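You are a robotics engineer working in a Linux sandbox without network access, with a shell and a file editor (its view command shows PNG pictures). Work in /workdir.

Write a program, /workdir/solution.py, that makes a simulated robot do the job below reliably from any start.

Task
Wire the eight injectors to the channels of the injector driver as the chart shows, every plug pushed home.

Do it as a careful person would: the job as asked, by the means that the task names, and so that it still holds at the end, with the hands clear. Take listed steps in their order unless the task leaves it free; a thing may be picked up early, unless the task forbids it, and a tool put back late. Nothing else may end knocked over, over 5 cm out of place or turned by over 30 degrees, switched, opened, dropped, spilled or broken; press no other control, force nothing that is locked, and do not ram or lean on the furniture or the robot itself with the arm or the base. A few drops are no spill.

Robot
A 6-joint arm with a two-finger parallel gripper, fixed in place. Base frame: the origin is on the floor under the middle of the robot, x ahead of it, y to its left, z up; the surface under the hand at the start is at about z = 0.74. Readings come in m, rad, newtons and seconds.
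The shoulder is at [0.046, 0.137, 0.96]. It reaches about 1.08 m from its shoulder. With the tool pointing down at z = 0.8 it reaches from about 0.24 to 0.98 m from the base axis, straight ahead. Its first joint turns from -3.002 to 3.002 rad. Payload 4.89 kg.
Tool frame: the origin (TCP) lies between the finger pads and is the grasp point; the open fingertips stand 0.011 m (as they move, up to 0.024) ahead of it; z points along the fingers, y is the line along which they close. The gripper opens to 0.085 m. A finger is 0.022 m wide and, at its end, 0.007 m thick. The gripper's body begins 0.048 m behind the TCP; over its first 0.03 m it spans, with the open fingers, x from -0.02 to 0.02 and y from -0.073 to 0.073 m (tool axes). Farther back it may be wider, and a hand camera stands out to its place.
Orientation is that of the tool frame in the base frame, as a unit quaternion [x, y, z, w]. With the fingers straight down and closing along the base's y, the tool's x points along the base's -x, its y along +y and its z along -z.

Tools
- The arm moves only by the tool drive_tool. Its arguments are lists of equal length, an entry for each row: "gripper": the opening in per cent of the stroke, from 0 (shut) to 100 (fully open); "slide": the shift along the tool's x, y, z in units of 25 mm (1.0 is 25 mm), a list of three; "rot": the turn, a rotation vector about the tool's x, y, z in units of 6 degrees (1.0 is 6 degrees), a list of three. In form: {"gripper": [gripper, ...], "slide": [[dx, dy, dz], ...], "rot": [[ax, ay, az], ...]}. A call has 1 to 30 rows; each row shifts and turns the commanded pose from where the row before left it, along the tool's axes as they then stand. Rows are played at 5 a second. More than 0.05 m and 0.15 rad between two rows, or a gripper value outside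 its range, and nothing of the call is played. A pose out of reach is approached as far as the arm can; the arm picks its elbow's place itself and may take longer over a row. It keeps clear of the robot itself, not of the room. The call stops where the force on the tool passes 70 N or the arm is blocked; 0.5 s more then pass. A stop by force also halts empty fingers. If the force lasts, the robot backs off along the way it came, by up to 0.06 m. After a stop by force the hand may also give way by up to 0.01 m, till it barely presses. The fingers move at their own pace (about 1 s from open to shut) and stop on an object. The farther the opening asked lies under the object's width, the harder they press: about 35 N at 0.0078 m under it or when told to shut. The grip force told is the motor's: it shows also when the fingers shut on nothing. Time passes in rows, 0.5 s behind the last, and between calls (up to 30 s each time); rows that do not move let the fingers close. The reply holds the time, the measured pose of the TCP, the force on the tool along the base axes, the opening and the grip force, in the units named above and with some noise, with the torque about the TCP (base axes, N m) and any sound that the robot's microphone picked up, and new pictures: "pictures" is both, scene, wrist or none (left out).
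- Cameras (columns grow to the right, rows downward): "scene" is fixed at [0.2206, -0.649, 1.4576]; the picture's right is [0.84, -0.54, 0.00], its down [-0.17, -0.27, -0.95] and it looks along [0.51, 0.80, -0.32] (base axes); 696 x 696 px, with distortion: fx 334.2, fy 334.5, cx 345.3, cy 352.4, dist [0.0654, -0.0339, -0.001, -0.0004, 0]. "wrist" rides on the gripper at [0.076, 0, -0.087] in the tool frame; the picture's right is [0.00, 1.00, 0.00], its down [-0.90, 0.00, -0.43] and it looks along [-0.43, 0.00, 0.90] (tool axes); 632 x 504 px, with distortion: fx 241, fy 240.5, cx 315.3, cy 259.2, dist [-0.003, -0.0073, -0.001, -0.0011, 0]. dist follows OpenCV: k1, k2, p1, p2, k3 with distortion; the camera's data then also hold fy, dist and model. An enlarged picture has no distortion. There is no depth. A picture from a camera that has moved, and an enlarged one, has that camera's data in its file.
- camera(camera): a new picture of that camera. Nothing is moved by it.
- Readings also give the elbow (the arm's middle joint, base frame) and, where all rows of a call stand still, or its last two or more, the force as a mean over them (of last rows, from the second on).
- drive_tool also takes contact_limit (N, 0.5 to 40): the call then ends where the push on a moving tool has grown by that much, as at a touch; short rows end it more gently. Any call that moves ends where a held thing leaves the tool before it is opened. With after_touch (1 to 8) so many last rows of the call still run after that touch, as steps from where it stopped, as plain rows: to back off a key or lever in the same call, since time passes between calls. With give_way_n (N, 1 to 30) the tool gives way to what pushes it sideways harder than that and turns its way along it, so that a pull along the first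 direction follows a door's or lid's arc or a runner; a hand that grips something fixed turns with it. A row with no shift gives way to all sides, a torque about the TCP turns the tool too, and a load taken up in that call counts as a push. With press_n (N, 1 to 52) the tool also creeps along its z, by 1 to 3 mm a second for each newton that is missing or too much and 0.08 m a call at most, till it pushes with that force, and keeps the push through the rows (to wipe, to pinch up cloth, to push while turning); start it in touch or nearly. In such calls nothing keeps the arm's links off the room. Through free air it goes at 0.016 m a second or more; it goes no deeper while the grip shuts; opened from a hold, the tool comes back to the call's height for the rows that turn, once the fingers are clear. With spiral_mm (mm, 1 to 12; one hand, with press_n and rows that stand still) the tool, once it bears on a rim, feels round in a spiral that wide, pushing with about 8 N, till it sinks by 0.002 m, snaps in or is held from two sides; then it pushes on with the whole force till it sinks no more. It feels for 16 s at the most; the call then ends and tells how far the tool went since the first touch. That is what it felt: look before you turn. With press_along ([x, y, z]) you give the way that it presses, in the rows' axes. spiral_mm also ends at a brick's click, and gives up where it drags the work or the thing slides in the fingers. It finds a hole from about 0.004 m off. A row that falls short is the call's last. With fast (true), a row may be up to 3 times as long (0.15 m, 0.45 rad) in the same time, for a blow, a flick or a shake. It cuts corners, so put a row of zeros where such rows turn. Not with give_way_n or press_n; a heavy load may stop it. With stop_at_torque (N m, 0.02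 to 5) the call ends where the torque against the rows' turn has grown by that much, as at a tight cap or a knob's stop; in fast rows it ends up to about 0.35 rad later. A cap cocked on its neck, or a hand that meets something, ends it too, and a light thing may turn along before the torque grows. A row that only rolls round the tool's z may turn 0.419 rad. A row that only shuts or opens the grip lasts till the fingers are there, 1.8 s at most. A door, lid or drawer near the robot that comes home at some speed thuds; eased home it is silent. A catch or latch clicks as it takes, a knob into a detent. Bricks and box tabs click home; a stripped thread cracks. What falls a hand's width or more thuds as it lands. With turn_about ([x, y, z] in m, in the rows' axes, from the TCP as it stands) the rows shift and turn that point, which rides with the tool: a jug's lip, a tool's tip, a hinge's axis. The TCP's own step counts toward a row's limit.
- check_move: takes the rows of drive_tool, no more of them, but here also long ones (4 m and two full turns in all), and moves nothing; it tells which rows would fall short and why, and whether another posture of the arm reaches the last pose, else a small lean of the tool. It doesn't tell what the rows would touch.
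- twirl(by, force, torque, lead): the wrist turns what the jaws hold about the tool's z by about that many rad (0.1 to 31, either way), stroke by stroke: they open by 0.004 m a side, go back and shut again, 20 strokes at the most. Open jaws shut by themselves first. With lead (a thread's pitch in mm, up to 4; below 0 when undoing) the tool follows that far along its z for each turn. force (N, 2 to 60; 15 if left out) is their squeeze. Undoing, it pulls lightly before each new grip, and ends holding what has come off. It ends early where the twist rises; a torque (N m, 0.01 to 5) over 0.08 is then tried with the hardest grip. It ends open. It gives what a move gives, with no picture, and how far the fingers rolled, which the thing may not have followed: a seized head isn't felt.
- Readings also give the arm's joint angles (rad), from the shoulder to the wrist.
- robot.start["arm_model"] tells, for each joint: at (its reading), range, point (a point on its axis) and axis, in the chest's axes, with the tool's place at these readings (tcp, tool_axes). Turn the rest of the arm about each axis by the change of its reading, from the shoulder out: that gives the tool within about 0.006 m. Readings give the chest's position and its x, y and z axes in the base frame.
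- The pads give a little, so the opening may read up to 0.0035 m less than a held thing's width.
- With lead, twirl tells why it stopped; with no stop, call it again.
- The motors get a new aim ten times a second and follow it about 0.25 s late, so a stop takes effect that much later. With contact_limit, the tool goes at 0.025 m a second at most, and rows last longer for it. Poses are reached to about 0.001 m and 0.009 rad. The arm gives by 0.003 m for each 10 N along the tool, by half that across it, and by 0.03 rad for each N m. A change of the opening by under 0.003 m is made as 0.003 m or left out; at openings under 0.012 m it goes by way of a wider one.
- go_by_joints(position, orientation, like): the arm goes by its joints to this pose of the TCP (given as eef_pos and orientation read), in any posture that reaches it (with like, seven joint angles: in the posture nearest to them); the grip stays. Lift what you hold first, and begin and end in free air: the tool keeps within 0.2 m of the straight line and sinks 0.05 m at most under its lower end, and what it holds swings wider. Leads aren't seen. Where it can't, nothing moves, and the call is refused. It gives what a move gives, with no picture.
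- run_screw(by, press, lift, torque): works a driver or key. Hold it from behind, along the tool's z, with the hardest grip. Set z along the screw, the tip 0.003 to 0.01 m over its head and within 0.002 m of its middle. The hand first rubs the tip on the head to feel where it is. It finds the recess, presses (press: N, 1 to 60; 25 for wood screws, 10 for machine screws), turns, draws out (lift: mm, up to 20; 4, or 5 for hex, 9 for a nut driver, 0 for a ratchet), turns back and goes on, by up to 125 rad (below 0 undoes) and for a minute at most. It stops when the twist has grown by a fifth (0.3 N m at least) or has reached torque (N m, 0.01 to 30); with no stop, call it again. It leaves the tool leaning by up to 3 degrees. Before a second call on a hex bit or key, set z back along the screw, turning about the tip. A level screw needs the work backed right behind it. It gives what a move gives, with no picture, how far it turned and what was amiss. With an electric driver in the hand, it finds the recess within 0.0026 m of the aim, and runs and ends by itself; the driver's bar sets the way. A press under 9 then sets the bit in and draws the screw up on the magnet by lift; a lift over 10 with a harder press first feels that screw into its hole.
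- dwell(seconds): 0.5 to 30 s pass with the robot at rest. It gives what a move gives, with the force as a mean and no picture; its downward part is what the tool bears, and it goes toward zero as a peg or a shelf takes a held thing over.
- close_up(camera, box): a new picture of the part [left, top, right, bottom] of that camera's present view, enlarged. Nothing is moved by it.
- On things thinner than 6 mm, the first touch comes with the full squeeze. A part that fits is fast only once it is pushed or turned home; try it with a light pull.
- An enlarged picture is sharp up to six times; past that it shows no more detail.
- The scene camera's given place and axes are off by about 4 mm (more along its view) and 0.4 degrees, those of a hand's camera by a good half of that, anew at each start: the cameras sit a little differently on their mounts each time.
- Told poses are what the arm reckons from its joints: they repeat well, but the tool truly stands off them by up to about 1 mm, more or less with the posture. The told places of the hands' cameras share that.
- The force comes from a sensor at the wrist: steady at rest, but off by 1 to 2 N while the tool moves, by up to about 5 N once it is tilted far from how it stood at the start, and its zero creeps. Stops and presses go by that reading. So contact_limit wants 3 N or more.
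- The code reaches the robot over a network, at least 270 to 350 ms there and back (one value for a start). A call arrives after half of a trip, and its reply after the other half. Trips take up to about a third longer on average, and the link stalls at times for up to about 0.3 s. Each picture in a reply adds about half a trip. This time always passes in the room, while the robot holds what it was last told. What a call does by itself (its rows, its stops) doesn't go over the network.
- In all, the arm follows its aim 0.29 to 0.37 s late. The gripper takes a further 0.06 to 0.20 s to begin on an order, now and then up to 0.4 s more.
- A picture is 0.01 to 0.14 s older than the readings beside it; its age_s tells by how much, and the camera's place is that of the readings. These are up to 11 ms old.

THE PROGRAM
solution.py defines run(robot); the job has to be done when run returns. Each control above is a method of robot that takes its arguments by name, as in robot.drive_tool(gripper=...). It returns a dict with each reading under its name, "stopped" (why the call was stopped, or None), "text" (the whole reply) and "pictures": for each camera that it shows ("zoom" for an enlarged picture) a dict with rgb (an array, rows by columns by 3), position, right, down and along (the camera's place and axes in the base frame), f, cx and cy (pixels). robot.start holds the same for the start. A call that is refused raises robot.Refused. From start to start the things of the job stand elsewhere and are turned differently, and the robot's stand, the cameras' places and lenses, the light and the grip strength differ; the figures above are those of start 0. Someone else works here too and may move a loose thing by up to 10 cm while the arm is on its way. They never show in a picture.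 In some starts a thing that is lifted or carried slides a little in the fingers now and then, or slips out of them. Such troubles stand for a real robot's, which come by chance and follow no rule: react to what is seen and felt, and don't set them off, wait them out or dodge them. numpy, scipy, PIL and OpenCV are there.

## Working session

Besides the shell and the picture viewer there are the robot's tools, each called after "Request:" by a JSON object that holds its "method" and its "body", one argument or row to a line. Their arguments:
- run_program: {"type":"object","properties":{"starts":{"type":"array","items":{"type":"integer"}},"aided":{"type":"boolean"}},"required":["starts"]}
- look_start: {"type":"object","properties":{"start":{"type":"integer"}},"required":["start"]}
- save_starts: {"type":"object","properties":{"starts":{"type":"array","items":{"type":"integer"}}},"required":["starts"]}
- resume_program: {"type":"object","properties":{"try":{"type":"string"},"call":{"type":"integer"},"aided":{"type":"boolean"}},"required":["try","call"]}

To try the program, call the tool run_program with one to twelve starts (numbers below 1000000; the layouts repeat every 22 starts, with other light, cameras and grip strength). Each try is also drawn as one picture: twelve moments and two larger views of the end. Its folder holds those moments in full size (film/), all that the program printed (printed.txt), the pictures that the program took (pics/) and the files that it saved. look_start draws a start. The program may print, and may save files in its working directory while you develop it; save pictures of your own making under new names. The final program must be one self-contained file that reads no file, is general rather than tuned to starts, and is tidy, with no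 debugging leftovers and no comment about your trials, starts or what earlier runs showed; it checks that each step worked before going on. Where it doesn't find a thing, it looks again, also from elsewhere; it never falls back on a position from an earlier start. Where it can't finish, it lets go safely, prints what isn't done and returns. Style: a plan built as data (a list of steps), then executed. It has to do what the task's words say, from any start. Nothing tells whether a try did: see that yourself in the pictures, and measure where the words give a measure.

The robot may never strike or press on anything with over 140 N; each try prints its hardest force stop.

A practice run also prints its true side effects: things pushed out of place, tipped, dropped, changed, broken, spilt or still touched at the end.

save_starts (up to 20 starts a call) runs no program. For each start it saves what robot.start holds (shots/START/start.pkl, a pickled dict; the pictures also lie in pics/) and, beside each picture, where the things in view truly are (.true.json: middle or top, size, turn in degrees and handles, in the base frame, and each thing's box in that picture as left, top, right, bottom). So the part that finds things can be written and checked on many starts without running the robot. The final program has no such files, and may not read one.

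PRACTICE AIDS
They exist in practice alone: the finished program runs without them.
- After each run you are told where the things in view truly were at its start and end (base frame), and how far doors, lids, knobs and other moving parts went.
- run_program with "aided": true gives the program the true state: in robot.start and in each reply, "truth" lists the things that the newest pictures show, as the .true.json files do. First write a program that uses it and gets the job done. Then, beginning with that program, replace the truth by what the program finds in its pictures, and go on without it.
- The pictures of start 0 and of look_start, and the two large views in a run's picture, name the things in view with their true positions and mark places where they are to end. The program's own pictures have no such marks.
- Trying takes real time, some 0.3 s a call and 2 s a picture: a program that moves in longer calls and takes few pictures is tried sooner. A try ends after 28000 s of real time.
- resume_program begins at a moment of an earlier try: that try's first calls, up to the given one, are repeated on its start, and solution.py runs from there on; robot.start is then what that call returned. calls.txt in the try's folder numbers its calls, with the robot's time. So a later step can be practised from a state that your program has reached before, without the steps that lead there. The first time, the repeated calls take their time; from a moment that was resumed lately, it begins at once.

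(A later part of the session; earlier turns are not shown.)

```bash
cd /workdir; ls; ls src src_v21 dev; wc -l src/*; cat dev/build.sh
```

```text
__pycache__
dev
pics
runs
shots
solution.py
src
src_v16
src_v17
src_v18
src_v19
src_v21
src_v25
src_v30
start0
trace.txt
dev:
base0.py
build.sh
ed.py
exp_body.py
exp_common.py
exp_lift.py
exp_over.py
exp_short.py
exp_wipe.py
explore1.py
explore2.py
explore3.py
explore4.py
explore5.py
full1.py
full2.py
full3.py
full4.py
full5.py
full6.py
hooks.py
mkresume.py
mont.py
resume.py
sh.py
sol.py
survey1.py
survey2.py
survey3.py
t10.py
t9.py
t_body.py
t_chart.py
t_clear.py
t_det.py
t_edge.py
t_fing.py
t_gap.py
t_held.py
t_held2.py
t_held3.py
t_held4.py
t_held5.py
t_held6.py
t_hoist.py
t_lane.py
t_lay.py
t_loop.py
t_pal.py
t_press.py
t_rig.py
t_route.py
t_tilt.py
t_trace.py
t_width.py
tr.py
util.py
v1.py
v2.py
v3.py
v4.py

src:
00_head.py
10_geometry.py
20_arm.py
30_rig.py
40_plugs.py
50_bench.py
60_skills.py
70_job.py

src_v21:
00_head.py
10_geometry.py
20_arm.py
30_rig.py
40_plugs.py
50_bench.py
60_skills.py
70_job.py
   13 src/00_head.py
  196 src/10_geometry.py
  206 src/20_arm.py
  142 src/30_rig.py
  249 src/40_plugs.py
  234 src/50_bench.py
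  333 src/60_skills.py
  198 src/70_job.py
 1571 total
#!/bin/bash
# usage: dev/build.sh [extra dev files]  -> solution.py
cd /workdir; cat src/*.py "$@" > solution.py; cat src/*.py > dev/sol.py; python3 -m py_compile solution.py
```

```bash
cd /workdir; cat src/00_head.py src/10_geometry.py src/20_arm.py
```

```text
"""Wires eight injectors to the channels of their driver as the chart shows."""

from collections import Counter
from dataclasses import dataclass, replace
from functools import cached_property

import cv2
import numpy as np
from scipy import ndimage, optimize, sparse
from scipy.sparse.csgraph import dijkstra
from scipy.spatial.transform import Rotation


# --------------------------------------------------------------------------- geometry

UP = np.array([0.0, 0.0, 1.0])
MM = 0.001


def unit(vector):
    return vector / np.linalg.norm(vector, axis=-1, keepdims=True)


def wrap(angle):
    return (angle + np.pi) % (2 * np.pi) - np.pi


def level(heading):
    """The level unit vector with this heading."""
    return np.array([np.cos(heading), np.sin(heading), 0.0])


def attitude(heading, pitch=0.0, roll=0.0):
    """Axes (columns: ahead, left, up) of a thing whose nose is raised by pitch; takes arrays too."""
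    angles = np.stack(np.broadcast_arrays(heading, -np.asarray(pitch), roll), -1)
    return Rotation.from_euler("ZYX", angles).as_matrix()


def grid(*axes):
    """All combinations of the values, one a row."""
    return np.stack(np.meshgrid(*axes, indexing="ij"), -1).reshape(-1, len(axes))


def span(half, step):
    count = int(round(half / step))
    return np.arange(-count, count + 1) * step


def along_line(corners, step):
    """Points along a polyline and the line's direction at each."""
    corners = np.asarray(corners, float)
    points, directions = [], []
    for a, b in zip(corners, corners[1:]):
        count = max(1, int(round(np.linalg.norm(b - a) / step)))
        points.append(a + (np.arange(count)[:, None] + 0.5) / count * (b - a))
        directions.append(np.tile(unit(b - a), (count, 1)))
    return np.vstack(points), np.vstack(directions)


def arc(centre, first, second, angles):
    """Points of the circle with these two radius vectors, and its direction at each."""
    cos, sin = np.cos(angles)[:, None], np.sin(angles)[:, None]
    return centre + cos * first + sin * second, unit(cos * second - sin * first)


def stacked(parts):
    """Joins a list of (points, directions, ...) tuples, column by column."""
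    return tuple(np.vstack(column) for column in zip(*parts))


class Frame:
    """An origin and axes (columns) in the base frame."""

    def __init__(self, origin, axes):
        self.origin, self.axes = np.asarray(origin, float), np.asarray(axes, float)

    def to_base(self, points):
        return self.origin + np.asarray(points, float) @ self.axes.T

    def from_base(self, points):
        return (np.asarray(points, float) - self.origin) @ self.axes

    @property
    def ahead(self):
        return self.axes[:, 0]

    @property
    def heading(self):
        return float(np.arctan2(self.axes[1, 0], self.axes[0, 0]))

    @property
    def pitch(self):
        return float(np.arcsin(self.axes[2, 0]))


# --------------------------------------------------------------------------- pictures

class View:
    """A picture with its camera, corrected by offset: a shift and a turn in the camera's axes."""

    def __init__(self, picture, offset=np.zeros(6)):
        self.rgb = picture.get("rgb")
        told = np.array([picture["right"], picture["down"], picture["along"]], float).T
        self.eye = np.asarray(picture["position"], float) + told @ offset[:3]
        self.axes = told @ Rotation.from_rotvec(offset[3:]).as_matrix()
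        self.focal = np.array([picture["f"], picture.get("fy", picture["f"])], float)
        self.centre = np.array([picture["cx"], picture["cy"]], float)
        self.dist = picture.get("dist")

    def project(self, points):
        local = (np.asarray(points) - self.eye) @ self.axes
        xy = local[..., :2] / np.maximum(local[..., 2:], 1e-3)
        if self.dist is not None:
            k1, k2, p1, p2, k3 = self.dist
            x, y = xy[..., 0], xy[..., 1]
            r2 = np.minimum(x * x + y * y, 3.5)
            gain = 1 + r2 * (k1 + r2 * (k2 + r2 * k3))
            xy = np.stack([x * gain + 2 * p1 * x * y + p2 * (r2 + 2 * x * x),
                           y * gain + p1 * (r2 + 2 * y * y) + 2 * p2 * x * y], -1)
        return xy * self.focal + self.centre

    def inside(self, pixels, margin=1):
        size = np.array(self.rgb.shape[1::-1])
        return np.all((pixels >= margin) & (pixels <= size - 1 - margin), -1)

    def scale(self, point):
        """Pixels to the metre at that point."""
        return self.focal[0] / ((point - self.eye) @ self.axes[:, 2])

    def normals(self, points, directions):
        """Pixels of the points of an edge, and the edge's normals in the picture."""
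        pixels = self.project(points)
        tangent = unit(self.project(points + 1e-4 * directions) - pixels + 1e-12)
        return pixels, np.stack([-tangent[..., 1], tangent[..., 0]], -1)

    @cached_property
    def smooth(self):
        return cv2.GaussianBlur(self.rgb.astype(np.float32), (0, 0), 0.8) + 12.0

    @cached_property
    def tone(self):
        """Logarithmic colours, in which light and colour cast are mere offsets."""
        return np.log(self.smooth)

    @cached_property
    def slopes(self):
        return [cv2.GaussianBlur(np.gradient(self.tone, axis=axis), (0, 0), 1.5) for axis in (1, 0)]

    def contrast(self, pixels, normals):
        """How clear an edge with these normals is at each of the pixels (0 to 1)."""
        change = sum(sample(slope, pixels) * normals[:, k, None] for k, slope in enumerate(self.slopes))
        return 1 - 0.04 / (np.linalg.norm(change, axis=-1) + 0.04)

    def flat(self, frame, rows, columns, image=None):
        """The picture as it lies in the frame's xy plane, and where that plane is in view."""
        pixels = self.project(frame.to_base(grid(rows, columns, [0.0])))
        pixels = pixels.reshape(len(rows), len(columns), 2)
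        return sample(self.tone if image is None else image, pixels), self.inside(pixels)


def sample(image, pixels):
    """The image's values at an array of (column, row) places."""
    places = np.clip(pixels, -1e4, 1e4).astype(np.float32).reshape(-1, 2)
    width = 1024
    padded = np.resize(places, (len(places) // width + 1, width, 2))
    values = cv2.remap(image, padded, None, cv2.INTER_LINEAR, borderMode=cv2.BORDER_REPLICATE)
    return values.reshape(-1, *image.shape[2:])[:len(places)].reshape(pixels.shape[:-1] + image.shape[2:])


def fit_edges(view, model, start, sigma, reaches, floor=0.02):
    """Moves a model onto the picture's edges.

    model(values) gives points on its edges, their directions and, for each, the way the tone
    changes across it (zeros for any way). sigma tells how far each value may stray from start, and
    reaches how many pixels each round searches. Returns the values and the share of edges found.
    """
    start, sigma = np.asarray(start, float), np.asarray(sigma, float)
    values, found = start.copy(), 0.0
    for reach in reaches:
        points, directions, change = model(values)
        pixels, normals = view.normals(points, directions)
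        steps = span(reach + 1, 0.5)
        profile = sample(view.smooth, pixels[:, None] + steps[:, None] * normals[:, None])
        slope = (profile[:, 2:] - profile[:, :-2]) / profile.mean(1, keepdims=True)
        strength = np.where(change.any(1)[:, None], np.einsum("nsc,nc->ns", slope, change),
                            np.linalg.norm(slope, axis=2))
        steps = steps[1:-1]
        peak = (strength[:, 1:-1] >= strength[:, :-2]) & (strength[:, 1:-1] > strength[:, 2:])
        merit = peak * np.sqrt(np.maximum(strength[:, 1:-1], 0)) * np.exp(-(steps[1:-1] / reach) ** 2)
        best = 1 + merit.argmax(1)
        before, top, after = (strength[np.arange(len(best)), best + k] for k in (-1, 0, 1))
        offset = steps[best] + 0.25 * (before - after) / np.minimum(before - 2 * top + after, -1e-9)
        valid = (merit.max(1) > 0) & (top > floor) & view.inside(pixels, 2)
        offset = np.where(valid, offset, 0.0)
        trust = valid * np.minimum(top / (4 * floor), 1.0)
        jacobian = np.stack([
            np.sum((view.project(model(values + 1e-3 * sigma * axis)[0]) - pixels) * normals, 1) * 1e3
            for axis in np.eye(len(values))], 1)
        step = np.zeros(len(values))
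        for tolerance in (1.0, 0.5, 0.3, 0.3):
            miss = (offset - jacobian @ step) / max(tolerance * reach, 0.7)
            weight = trust / (1 + miss ** 2) ** 2 * 2 / reach ** 2
            step = np.linalg.solve(jacobian.T @ (jacobian * weight[:, None]) + np.eye(len(values)),
                                   jacobian.T @ (weight * offset) - (values - start) / sigma)
        values = values + step * sigma
        found = float(np.mean(valid & (np.abs(offset - jacobian @ step) < 1.5)))
    return values, found


# --------------------------------------------------------------------------- the arm
# A pose of the hand is a Frame at the TCP: ahead is the way the camera faces, up is up the fingers.

TOOL_AXES = np.diag([-1.0, 1.0, -1.0])
STROKE = 0.0853
GIVE = 0.00032
ROW_SHIFT, ROW_TURN = 0.048, 0.14
UPPER_ARM, FOREARM, WRIST_SIDE, WRIST_AHEAD, HAND_LENGTH = 0.425, 0.392, 0.134, 0.100, 0.242


class Setback(Exception):
    """A step did not work as planned."""


def hand_pose(place, heading, pitch=0.0, roll=0.0):
    """Fingers down, rolled about the heading, then leaning forward by pitch."""
    return Frame(place, Rotation.from_euler("ZXY", [heading, roll, -pitch]).as_matrix())


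def shifted(pose, shift):
    return Frame(pose.origin + shift, pose.axes)


class Arm:
    """Drives the hand to poses in the base frame and takes pictures with its camera."""

    def __init__(self, robot):
        self.robot = robot
        self.reading = robot.start
        model = robot.start["arm_model"]
        self.shoulder = np.array(model["point"][0]) + robot.start["chest position"]
        self.wrist_range = model["range"][-1][1]
        self.aim = self.pose
        self.opening = STROKE
        self.hitch = None
        self.sounds = []
        self.lens = {k: v for k, v in robot.start["pictures"]["wrist"].items() if k != "rgb"}
        self.picture_size = np.array(robot.start["pictures"]["wrist"]["rgb"].shape[1::-1])
        start = Frame(self.pose.origin, np.array(model["tool_axes"]).T @ TOOL_AXES)
        camera = View(self.lens)
        self.mount = Frame(start.from_base(camera.eye), start.axes.T @ camera.axes)
        self.camera_offset = np.zeros(6)

    @property
    def pose(self):
        axes = Rotation.from_quat(self.reading["orientation"]).as_matrix()
        return Frame(self.reading["eef_pos"], axes @ TOOL_AXES)

    @property
    def force(self):
        return np.array(self.reading.get("mean force", self.reading["force"]))

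    @property
    def width(self):
        return self.reading["width"]

    def posture(self, pose):
        """For this pose: the first and the last joint's angle, and where the forearm ends."""
        wrist = pose.to_base([0, 0, HAND_LENGTH]) - self.shoulder
        base = np.arctan2(wrist[1], wrist[0]) - np.arcsin(min(1.0, WRIST_SIDE / np.hypot(*wrist[:2])))
        side = level(base + np.pi / 2)
        ahead = unit(np.cross(side, pose.axes[:, 2]))
        twist = np.arctan2(ahead @ pose.axes[:, 1], ahead @ pose.axes[:, 0])
        return base, twist, wrist - WRIST_AHEAD * ahead - WRIST_SIDE * side

    def reaches(self, pose, spare=0.008):
        """Whether the arm gets there with reach to spare and its elbow clear of the robot's body."""
        base, _, forearm_end = self.posture(pose)
        reach = np.linalg.norm(forearm_end)
        if not 0.17 < reach < UPPER_ARM + FOREARM - spare:
            return False
        bend = np.arccos((UPPER_ARM ** 2 + reach ** 2 - FOREARM ** 2) / (2 * UPPER_ARM * reach))
        lean_back = bend - np.arctan2(forearm_end @ level(base), forearm_end[2])
        return lean_back < 0.55 and UPPER_ARM * np.sin(lean_back) * abs(np.sin(base)) < 0.08

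    def turns_to(self, pose):
        """Whether the last joint stays well within its range in this pose."""
        return abs(self.posture(pose)[1]) < self.wrist_range - 0.12

    def nearest_reached(self, pose, most_lean=0):
        """The pose, leaning out by up to so many degrees and drawn towards the middle of the arm's
        range as far as need be."""
        out = unit((pose.origin - self.shoulder) * [1, 1, 0])
        inward = self.shoulder + 0.55 * out + 0.05 * UP - pose.origin
        leans = Rotation.from_rotvec(np.outer(np.arange(0, most_lean + 1, 10), np.cross(out, UP)), degrees=True)
        poses = (Frame(pose.origin + part * inward, lean @ pose.axes)
                 for part in np.linspace(0, 1, 41) for lean in leans.as_matrix())
        return next((near for near in poses if self.reaches(near, 0.015)), pose)

    def path(self, start, end, pace):
        """Poses from start to end, a row apart, turning the way round that the wrist allows."""
        first, last = (Rotation.from_matrix(pose.axes).as_euler("ZXY") for pose in (start, end))
        (base0, twist0, _), (base1, twist1, _) = self.posture(start), self.posture(end)
        expected = (base1 - base0) - (twist1 - twist0)
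        turn = last - first
        turn[0] = expected + wrap(turn[0] - expected)
        shift = end.origin - start.origin
        turned = np.hypot(abs(turn[0]) + abs(turn[1] * np.sin(first[2])), np.linalg.norm(turn[1:]))
        count = max(1, int(np.ceil(max(np.linalg.norm(shift) / pace, turned / ROW_TURN))))
        return [Frame(start.origin + part * shift, Rotation.from_euler("ZXY", first + part * turn).as_matrix())
                for part in np.arange(1, count + 1) / count]

    def route(self, start, end, pace, detours=2):
        """The path from start to end, bent inwards where it would leave the arm's range."""
        poses = self.path(start, end, pace)
        beyond = [pose for pose in poses[:-1] if not self.reaches(pose, 0.004)]
        if not beyond or not detours:
            return poses
        via = self.nearest_reached(beyond[len(beyond) // 2])
        return self.route(start, via, pace, detours - 1) + self.route(via, end, pace, detours - 1)

    def move(self, *poses, opening=None, pace=ROW_SHIFT, rest=0, **options):
        """Goes through the poses in straight lines, then rests some rows. False if it did not arrive."""
        if opening is not None:
            self.opening = opening
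        steps = [self.aim]
        for pose in poses:
            steps += self.route(steps[-1], pose, pace)
        steps += [steps[-1]] * rest
        for first in range(0, len(steps) - 1, 30):
            pairs = list(zip(steps[first:first + 30], steps[first + 1:first + 31]))
            self.note(self.robot.drive_tool(
                gripper=[min(100.0, 100 * self.opening / STROKE)] * len(pairs),
                slide=[(TOOL_AXES @ a.from_base(b.origin) / 0.025).tolist() for a, b in pairs],
                rot=[(TOOL_AXES @ Rotation.from_matrix(a.axes.T @ b.axes).as_rotvec(degrees=True) / 6).tolist()
                     for a, b in pairs], **options))
            self.aim, self.hitch = pairs[-1][1], self.reading["stopped"]
            miss = np.linalg.norm(self.pose.origin - self.aim.origin)
            if poses and miss > 0.005 + 1.3 * GIVE * np.linalg.norm(self.force):
                self.hitch = self.hitch or "it fell short"
            if self.hitch:
                self.aim = self.pose
                return False
        if poses:
            self.correct_aim()
        return True

    def correct_aim(self):
        """Keeps the reckoned aim from drifting off the arm's own, which shows where nothing pushes."""
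        if np.linalg.norm(self.force) < 2.0:
            turn = Rotation.from_matrix(self.pose.axes @ self.aim.axes.T).as_rotvec()
            self.aim = Frame(self.aim.origin + 0.3 * (self.pose.origin - self.aim.origin),
                             Rotation.from_rotvec(0.3 * turn).as_matrix() @ self.aim.axes)

    def go(self, *poses, **options):
        """A move that has to arrive."""
        if not self.move(*poses, **options):
            raise Setback(f"the arm did not arrive: {self.hitch}")

    def note(self, reading):
        self.reading = reading
        self.sounds += [line for line in reading["text"].splitlines() if line.startswith("heard")]

    def heard(self, sound):
        """How often that sound has been heard so far."""
        return sum(line.count(sound) for line in self.sounds)

    def camera_at(self, pose):
        """The hand camera, without a picture, as it stands in this pose."""
        right, down, along = (pose.axes @ self.mount.axes).T
        place = pose.to_base(self.mount.origin)
        return View({**self.lens, "position": place, "right": right, "down": down, "along": along},
                    self.camera_offset)

    def look(self, points=None, margin=0.0):
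        """A picture, enlarged so that it holds the points with a margin (in metres) round them."""
        if points is None:
            return View(self.robot.camera(camera="wrist")["pictures"]["wrist"], self.camera_offset)
        camera = self.camera_at(self.pose)
        points = np.atleast_2d(points)
        pixels = camera.project(points)
        low, high = pixels.min(0), pixels.max(0)
        size = high - low + 2 * margin * abs(camera.scale(points.mean(0)))
        size = self.picture_size * np.clip(np.max(size / self.picture_size), 1 / 6, 1)
        corner = np.clip((low + high - size) / 2, 0, self.picture_size - size)
        reply = self.robot.close_up(camera="wrist", box=[int(v) for v in (*corner, *(corner + size))])
        return View(reply["pictures"]["zoom"], self.camera_offset)


def finger_outline(width):
    """The edges of the two open fingertips that the hand camera sees, in the hand's frame."""
    half, tip, thick, corner = 0.0109, -0.011, 0.0066, 0.005
    parts = []
    for side in (1, -1):
        inner, outer = side * width / 2, side * (width / 2 + thick)
        brow = corner * np.array([0.17, 0, 0.44]) + [-half, 0, tip]
        parts += [along_line([[half, inner, 0.015], [half, inner, tip + corner]], MM),
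                  arc([half - corner, inner, tip + corner], [corner, 0, 0], [0, 0, -corner], np.arange(0.1, 1.5, 0.17)),
                  along_line([[half - corner, inner, tip], [corner - half, inner, tip]], MM),
                  along_line([brow + [0, inner + side * MM, 0], brow + [0, outer - side * MM, 0]], 0.5 * MM),
                  along_line([[-half, outer, tip + corner], [-half, outer, 0.015]], MM)]
    return stacked(parts)


def camera_offset(view, hand, width):
    """How the camera truly sits on its mount, from the open fingertips, and the share of them found."""
    points, directions = finger_outline(width)
    points, directions = hand.to_base(points) - view.eye, directions @ hand.axes.T

    def model(offset):
        turn = view.axes @ Rotation.from_rotvec(offset[3:]).as_matrix() @ view.axes.T
        return view.eye + (points - view.axes @ offset[:3]) @ turn, directions @ turn, np.zeros_like(points)

    return fit_edges(view, model, np.zeros(6), [0.003] * 3 + [0.004] * 3, (30, 20, 15, 8, 4, 2, 1.5))
```

```bash
cd /workdir; cat src/50_bench.py src/70_job.py
```

```text
# --------------------------------------------------------------------------- the bench

TRAVEL_HEIGHT, LOOP_ROOM, LANE_LENGTH, TABLE_HALF_WIDTH = 0.21, 0.185, 0.24, 0.6
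CHART_OUTLOOKS = ((0.09, 0.0, 0.40, 35), (0.05, 0.1, 0.36, 30), (0.05, -0.1, 0.36, 30))
SURE = 0.42
HAND_BALLS = np.array([[x, side * y, z, radius] for side in (1, -1) for x, y, z, radius in (
    (0.006, 0.016, -0.016, 0.005), (-0.006, 0.016, -0.016, 0.005), (0, 0.016, 0.0, 0.011), (0, 0.028, 0.018, 0.014),
    (0, 0.040, 0.042, 0.016), (0, 0.048, 0.07, 0.02), (0, 0, 0.10, 0.04), (0, 0, 0.15, 0.042), (0, 0, 0.2, 0.045),
    (0, 0, 0.26, 0.065), (-0.08, 0.006, 0.097, 0.026))])


def working_sides(wiring):
    """For each channel the side that its lead is laid out on, 1 for left and -1 for right. A loop sags to
    that side, and would hang before the next socket if its injector were on that side too."""
    lean = np.sign(SOCKET_Y[wiring] - SOCKET_Y)
    splits = [np.where(np.arange(8) < count, 1, -1) for count in (4, 3, 5)]
    return min(splits, key=lambda sides: np.sum(sides == lean))


class Bench:
    """What is known of the workplace, and the looking that finds it out."""

    def __init__(self, arm):
        self.arm = arm
        self.rig = self.chart = self.palette = self.wiring = self.sides = None
        self.seated = {}

    def over_rig(self, x, y, z, pitch=0.0, turn=0.0):
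        """A pose of the hand in the rig's frame, angles in degrees."""
        return hand_pose(self.rig.to_base([x, y, z]), self.rig.heading + np.radians(turn), np.radians(pitch))

    def socket(self, kind, index):
        return Frame(self.rig.to_base(socket_place(kind, index)), self.rig.axes)

    def outwards(self, channel, x, out):
        """A shift in the rig's frame: x towards the driver, and out towards the channel's side."""
        return np.stack([x, out * self.sides[channel]], -1)

    def beside(self, channel, x, out):
        return self.outwards(channel, x, out) + [0, SOCKET_Y[channel]]

    def distance(self, points):
        """How far the points are from the rig, the plugs in it and the chart."""
        boxes = [(self.rig, low, high) for low, high in RIG_BOXES]
        boxes += [(self.socket(*seat), (-0.036, -0.008, -0.007), (0, 0.008, 0.007)) for seat in self.seated]
        if self.chart is not None:
            boxes.append((self.chart, (0, -CHART_SIZE[1] / 2, -0.03), (CHART_SIZE[0], CHART_SIZE[1] / 2, 0.002)))
        local = [(frame.from_base(points), low, high) for frame, low, high in boxes]
        return np.min([np.linalg.norm(p - np.clip(p, low, high), axis=-1) for p, low, high in local], 0)

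    def clearance(self, pose):
        return float(np.min(self.distance(pose.to_base(HAND_BALLS[:, :3])) - HAND_BALLS[:, 3]))

    def in_sight(self, view, places):
        """Whether the camera sees each place past the fingers, the rig and the plugs in it."""
        places = np.atleast_2d(places)[:, None]
        rays = places + np.linspace(0, 1, 100)[:, None] * (view.eye - places)
        x, y, z = np.moveaxis(np.abs(self.arm.pose.from_base(rays) - 0.035 * UP), -1, 0)
        fingers = (x < 0.013) & (y > self.arm.width / 2 - 0.002) & (y < 0.075) & (z < 0.05)
        return (self.distance(rays).min(1) > 0) & ~fingers.any(1)

    def lifted(self, pose):
        """The pose at travelling height, or higher."""
        return self.arm.nearest_reached(shifted(pose, max(0.0, TABLE_Z + TRAVEL_HEIGHT - pose.origin[2]) * UP))

    def climb(self, start):
        """Goes to start and up to travelling height, feeling for a lead that catches on the hand."""
        arm, came_from = self.arm, self.arm.aim
        side = np.sign(self.rig.from_base(start.origin)[1])
        for aside in ([0, 0, 0], [-0.02, 0.04 * side, 0], [-0.08, 0, 0]):
            low = arm.nearest_reached(shifted(start, self.rig.axes @ aside))
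            if arm.move(low, self.lifted(low), contact_limit=7):
                return
            if "left the tool" in arm.hitch:
                raise Setback("the plug slipped out of the fingers")
            arm.move(shifted(arm.aim, (came_from.origin - arm.aim.origin)[2] * UP), came_from, contact_limit=12)
        raise Setback("a lead has caught on the hand")

    def leave_loops(self):
        """If the hand is low among the wired leads, takes it out sideways from under them and up."""
        wired = [SOCKET_Y[index] for kind, index in self.seated
                 if kind == "pin" and ("flat", self.wiring[index]) in self.seated]
        if not wired:
            return
        x, y, z = self.rig.from_base(self.arm.aim.origin)
        right, left = min(wired) - LOOP_ROOM, max(wired) + LOOP_ROOM
        if -0.25 < x < 0 and right - 0.03 < y < left + 0.03 and z < TRAVEL_HEIGHT - 0.02:
            out = min(y, right) if y - right < left - y else max(y, left)
            self.climb(shifted(self.arm.aim, self.rig.axes @ [min(0.0, -0.04 - x), out - y, 0]))

    def travel(self, pose, **options):
        """Takes the empty hand to the pose, over the top of the rig and its leads."""
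        arm = self.arm
        if np.linalg.norm(pose.origin - arm.aim.origin) < 0.04 and pose.ahead @ arm.aim.ahead > 0.9:
            return arm.go(pose, **options)
        self.leave_loops()
        stops = [self.lifted(end) for end in (arm.aim, pose) if end.origin[2] < TABLE_Z + TRAVEL_HEIGHT - 0.01]
        arm.go(*stops, pose, **options)

    def view_from(self, pose, points, margin=0.0):
        self.travel(self.arm.nearest_reached(pose), opening=STROKE, rest=1)
        return self.arm.look(points, margin)

    def find_rig(self):
        """Spots the driver from above, sets the camera right and measures the rig by its rings."""
        arm = self.arm
        azimuth = np.arctan2(*(arm.pose.origin - arm.shoulder)[1::-1])
        arm.go(hand_pose(arm.shoulder + 0.55 * level(azimuth) + 0.18 * UP, arm.pose.heading), opening=STROKE)
        for bearing in (np.clip(azimuth, -0.4, 0.4), 0.5, -0.2, -0.7, 1.0):
            arm.go(hand_pose(arm.shoulder + 0.44 * level(bearing) + 0.28 * UP, bearing, 0.1), rest=1)
            view = arm.look()
            self.rig, score = spot_driver(view)
            if score > 0.33 and self.measure_rig():
                return
        raise Setback("the injector driver was not found")

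    def measure_rig(self):
        arm = self.arm
        tips = [[-0.011, -0.05, -0.011], [-0.011, 0.05, -0.011], [0.011, 0, 0.012]]
        self.travel(self.over_rig(-0.13, 0, 0.08), rest=1)
        offset, found = camera_offset(arm.look(arm.pose.to_base(tips), 0.008), arm.pose, arm.width)
        if found < 0.7:
            return False
        arm.camera_offset = arm.camera_offset + offset
        arm.go(arm.nearest_reached(self.over_rig(-0.08, 0, 0.15, 35)), rest=1)
        view = arm.look([self.socket("pin", k).origin for k in (0, 7)], 0.03)
        self.rig, found = fit_rig(view, self.rig)
        bare = self.rig.to_base(grid(np.linspace(-0.08, -0.015, 10), span(0.13, 0.01), [0]))
        self.palette = Palette(np.median(sample(view.tone, view.project(bare)), 0))
        return found > 0.9

    def spot_chart(self, outlook=CHART_OUTLOOKS[0]):
        """Notes where the chart stands now. False if it does not show."""
        chart, score = find_chart(self.view_from(self.over_rig(*outlook), None), self.rig)
        if score > 0.2:
            self.chart = chart
        return score > 0.2

    def study_chart(self):
        """Finds the chart and reads from it which injector belongs to each channel."""
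        for _ in filter(self.spot_chart, CHART_OUTLOOKS):
            view = self.arm.look(self.chart.to_base(grid([LETTER_ROW, NUMBER_ROW], CHART_Y, [0])), 0.04)
            self.wiring = read_chart(view, find_chart(view, self.rig)[0])
            if self.wiring is not None:
                self.sides = working_sides(self.wiring)
                return
        raise Setback("the chart could not be read")

    def spot_plugs(self, view, maps, colours, centre, radius):
        """Rough places of plug bodies that lie on the table in the view, by colour."""
        ring = 0.022 * np.array([level(angle) for angle in np.radians(np.arange(0, 360, 20))]) - 0.011 * UP
        spots = {}
        for colour in colours:
            places = blobs(view, maps[colour], centre, radius)
            on_table = sample(maps["wood"], view.project(places[:, None] + ring)).mean(1) > 0.25
            on_table &= np.abs(self.rig.from_base(places)[:, 1]) < TABLE_HALF_WIDTH - 0.015
            spots[colour] = places[on_table & self.in_sight(view, places)][:4]
        return {colour: places for colour, places in spots.items() if len(places)}

    def examine(self, colour, place):
        """The plug near that place, from an enlarged picture."""
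        view = self.arm.look(place, 0.05)
        kinds = {"pin", "flat"} - {kind for (kind, _), plugged in self.seated.items() if plugged == colour}
        plug = fit_lying_plug(view, self.palette.paint(view), colour, kinds, place)
        plug.score *= self.in_sight(view, plug.middle)[0]
        return plug

    def overlook(self, x, y):
        """A picture from above of the table round that place of the rig's frame."""
        place = self.rig.to_base([x, y, 0])
        view = self.view_from(self.over_rig(x + 0.015, y, 0.27), place, 0.17)
        return view, self.palette.paint(view), place

    def loose_plugs(self, view, maps, place, colours):
        """Yields the plugs, by kind, of each lead that shows, the lead nearest the table's front first."""
        spots = self.spot_plugs(view, maps, colours, place, 0.24)
        for colour in sorted(spots, key=lambda colour: self.rig.from_base(spots[colour][:2])[:, 0].mean()):
            plugs = {}
            for spot in spots[colour]:
                if len(plugs) < 2 and all(np.linalg.norm(spot - plug.middle) > 0.015 for plug in plugs.values()):
                    plug = self.examine(colour, spot)
                    if plug.score > SURE:
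                        plugs.setdefault(plug.shape.kind, plug)
            if plugs:
                yield plugs

    def lead_ends(self, plugs):
        """For each of a lead's plugs: how far the cord runs from it uncovered, and whether it lies apart."""
        if len(plugs) < 2:
            return [(plug, 0.0, False) for plug in plugs.values()]
        extent = [plug.frame.to_base([x, 0, 0]) for plug in plugs.values() for x in (0, -0.2)]
        view = self.arm.look(extent, 0.025)
        runs, touches = trace_lead(view, self.palette.paint(view), plugs["pin"], plugs["flat"])
        return [(plug, runs[kind], not touches) for kind, plug in plugs.items()]

    def find_plug(self, colour, kind, channel):
        """That plug, if it lies on the table on the channel's side."""
        for x, out in ((-0.09, 0.19), (0.08, 0.22), (-0.13, 0.0)):
            for plugs in self.loose_plugs(*self.overlook(*self.beside(channel, x, out)), [colour]):
                if kind in plugs:
                    return plugs[kind]
        return None

    def free_lane(self, colour, channel):
        """Two bare places beside the channel, as far apart as the plugs of this lead come to lie."""
        view = self.view_from(self.over_rig(*self.beside(channel, -0.075, 0.19), 0.27), None)
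        maps = self.palette.paint(view)
        clutter = cv2.GaussianBlur(np.max([maps[other] for other in LEADS if other != colour], 0), (0, 0), 3) ** 3

        def barest(wanted, choices, patch):
            shifts, patch = (self.outwards(channel, *grid(*(np.arange(low, high + MM, step) for low, high in box)).T)
                             for box, step in ((choices, 0.01), (patch, 0.004)))
            around = np.insert(wanted + shifts[:, None] + patch, 2, 0.005, axis=2)
            cost = sample(clutter, view.project(self.rig.to_base(around))).mean(1)
            return wanted + shifts[np.argmin(cost + 0.05 * np.linalg.norm(shifts, axis=1))]

        inner = barest(self.beside(channel, -0.09, 0.08), ((-0.05, 0.01), (0, 0.08)), ((-0.032, 0.06), (-0.04, 0.04)))
        outer = [0, inner[1]] + self.outwards(channel, -0.1, LANE_LENGTH)
        return inner, barest(outer, ((-0.05, 0.04), (-0.03, 0.05)), ((-0.036, 0.036), (-0.11, 0.02)))

    def empty_seats(self):
        """Looks over the sockets that were plugged; gives those whose plug shows from nowhere."""
        missing = dict(self.seated)
        top = grid(np.linspace(-0.027, -0.006, 8), span(0.004, 0.002), [PIN.height / 2])
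        for x, y in ((0.0, 0.09), (0.0, -0.09), (0.07, 0.0), (-0.04, 0.0), (0.05, 0.16), (0.05, -0.16)):
            if not missing:
                break
            view = self.view_from(self.over_rig(x, y, 0.28, -10), None)
            maps = self.palette.paint(view)
            missing = {seat: colour for seat, colour in missing.items()
                       if sample(maps[colour], view.project(self.socket(*seat).to_base(top))).mean() < 0.4}
        return list(missing)


# --------------------------------------------------------------------------- the job

ATTEMPTS, ROUNDS = 6, 2


class Job:
    """The steps of the wiring. Each can be repeated, and leaves alone what is done already."""

    def __init__(self, robot):
        self.arm = Arm(robot)
        self.bench = Bench(self.arm)
        self.hand = Hand(self.bench)
        self.troubles = (Setback, robot.Refused)
        self.tries = Counter()

    def lead_options(self, channel, side):
        """Yields the loose plugs on that side of the rig, each with how well its lead would come away
        by it, and whether the lead can be drawn over the table."""
        bench, first = self.bench, side == self.bench.sides[channel]
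        loose = [colour for colour in LEADS if colour not in bench.seated.values()]
        for x, y in ((-0.06, 0.22), (0.14, 0.31), (-0.1, 0.38)):
            for plugs in bench.loose_plugs(*bench.overlook(x, side * y), loose):
                if not any(side * bench.rig.from_base(plug.middle)[1] > -0.03 for plug in plugs.values()):
                    continue
                for plug, run, apart in bench.lead_ends(plugs):
                    ahead, aside, _ = bench.rig.from_base(plug.middle)
                    merit = min(run, 0.4) + 0.1 * (plug.shape is PIN and run > 0.4) - 0.07 * self.tries[plug.name]
                    if self.hand.first_grasp(plug):
                        yield merit, plug, first and apart and (ahead < -0.02 or abs(aside) > 0.22)
                first = False
                if len(plugs) == 2:
                    loose.remove(plug.colour)

    def choose_plug(self, channel):
        """The first pin plug of an uncovered lead, else the plug by which a lead comes away best."""
        begun = self.bench.seated.get(("flat", self.bench.wiring[channel]))
        if begun:
            return self.bench.find_plug(begun, "pin", channel), True
        for side in self.bench.sides[channel] * np.array([1, -1]):
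            options = []
            for option in self.lead_options(channel, side):
                options.append(option)
                if option[0] > 0.45:
                    break
            if options:
                return max(options, key=lambda option: option[0])[1:]
        return None, False

    def fetch(self, plug, drawable, channel):
        """Brings the plug's lead out from among the others to the channel's side, and keeps hold of it."""
        hand = self.hand
        hand.resting_place, outer = self.bench.free_lane(plug.colour, channel)
        hand.pick(plug)
        if plug.shape is not PIN:
            hand.hoist_and_lay(hand.resting_place + self.bench.outwards(channel, -0.02, 0.02), outer)
        elif drawable:
            hand.draw_in()
        else:
            hand.hoist_and_lay(outer, hand.resting_place)

    def plug_channel(self, channel):
        """Takes a loose lead and pushes its pin plug into the channel."""
        hand = self.hand
        if hand.stuck:
            hand.push_stuck_plug()
        if ("pin", channel) in self.bench.seated:
            return
        plug, drawable = self.choose_plug(channel)
        for _ in range(3):
            if plug is None:
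                break
            self.tries[plug.name] += 1
            self.fetch(plug, drawable, channel)
            if hand.holds(PIN):
                self.tries[plug.name] -= 1
                hand.bring_to_channel(channel)
                return hand.push_home(channel)
            hand.lay_down()
            plug, drawable = self.bench.find_plug(plug.colour, "pin", channel), True
        raise Setback("no free pin plug was found")

    def find_flat(self, channel):
        """The flat plug of the channel's lead, if it lies where the hand can get at it."""
        plug = self.bench.find_plug(self.bench.seated["pin", channel], "flat", channel)
        if plug is None or not self.hand.first_grasp(plug):
            return None
        ahead, aside, _ = self.bench.rig.from_base(plug.middle)
        inside = self.bench.sides[channel] * (aside - SOCKET_Y[channel]) < -0.02
        return None if inside and ahead > -0.17 and len(self.bench.seated) > 1 else plug

    def lay_out_again(self, channel):
        """Unplugs the channel's lead, lays it out afresh and plugs it again."""
        hand = self.hand
        hand.resting_place, outer = self.bench.free_lane(self.bench.seated["pin", channel], channel)
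        hand.unplug(channel)
        hand.hoist_and_lay(outer, hand.resting_place)
        hand.bring_to_channel(channel)
        hand.push_home(channel)

    def plug_injector(self, channel):
        """Pushes the flat plug of the channel's lead into the injector that the chart gives."""
        hand, injector = self.hand, self.bench.wiring[channel]
        self.plug_channel(channel)
        if ("flat", injector) in self.bench.seated:
            return
        for _ in range(4):
            self.tries["flat", channel] += 1
            plug = self.find_flat(channel) if self.tries["flat", channel] % 4 else None
            if plug is None:
                self.lay_out_again(channel)
                continue
            hand.resting_place, _ = self.bench.free_lane(plug.colour, channel)
            hand.pick(plug)
            if hand.holds(FLAT):
                hand.bring_to_injector(channel, injector)
                return hand.push_home(injector)
            hand.draw_in()
            hand.lay_down()
        raise Setback("the flat plug does not come to lie within reach")

    def inspect(self):
        """Looks that every plug is still in its socket."""
        self.hand.pops_known = self.arm.heard("pop")
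        empty = self.bench.empty_seats()
        for seat in empty:
            del self.bench.seated[seat]
        if empty:
            raise Setback("a plug has come out again")

    def listen(self):
        """Inspects the plugs if one was heard to come out unasked."""
        if self.arm.heard("pop") > self.hand.pops_known:
            self.inspect()

    def succeeds(self, goal, action, *arguments):
        """Tries a step till it has worked, coming free after each setback."""
        for _ in range(ATTEMPTS):
            try:
                self.listen()
                action(*arguments)
                self.listen()
                return True
            except self.troubles as setback:
                print(f"Setback while trying to {goal}: {setback}")
                self.hand.come_free()
        print(f"Could not {goal}.")
        return False

    def execute(self, plan):
        return all(self.succeeds(*step) for step in plan)

    def withdraw(self):
        """Takes the empty hand up and away from everything."""
        self.bench.travel(self.bench.lifted(shifted(self.arm.aim, 0.05 * UP)))

    def open_pairs(self):
        """The chart's connections that are not made yet."""
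        seated = self.bench.seated
        return [f"{CHANNELS[channel]}-{injector + 1}" for channel, injector in enumerate(self.bench.wiring)
                if ("pin", channel) not in seated or ("flat", injector) not in seated]

    def report(self):
        if self.bench.wiring is None:
            print("Not done: no injector is wired.")
        elif self.open_pairs():
            print("Not done: " + ", ".join(self.open_pairs()))
        else:
            print("All eight injectors are wired as the chart shows.")


def wiring_order(wiring, sides):
    """The channels from the middle outwards, so that no loop hangs in the way; long crossings late."""
    rows, order = [np.flatnonzero(sides > 0)[::-1].tolist(), np.flatnonzero(sides < 0).tolist()], []
    while any(rows):
        order.append(min(filter(None, rows), key=lambda row: abs(wiring[row[0]] - row[0])).pop(0))
    return order


def survey_plan(job):
    return [("find the injector driver", job.bench.find_rig), ("read the chart", job.bench.study_chart)]


def wiring_plan(job):
    wiring, plan = job.bench.wiring, []
    for channel in wiring_order(wiring, job.bench.sides):
        plan += [(f"plug a lead into channel {CHANNELS[channel]}", job.plug_channel, channel),
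                 (f"plug that lead into injector {wiring[channel] + 1}", job.plug_injector, channel)]
    return plan + [("see that all plugs are in", job.inspect)]


def run(robot):
    job = Job(robot)
    if job.execute(survey_plan(job)):
        for _ in range(ROUNDS):
            if job.open_pairs():
                job.execute(wiring_plan(job))
    job.execute([("take the hand clear", job.withdraw)])
    job.report()
```

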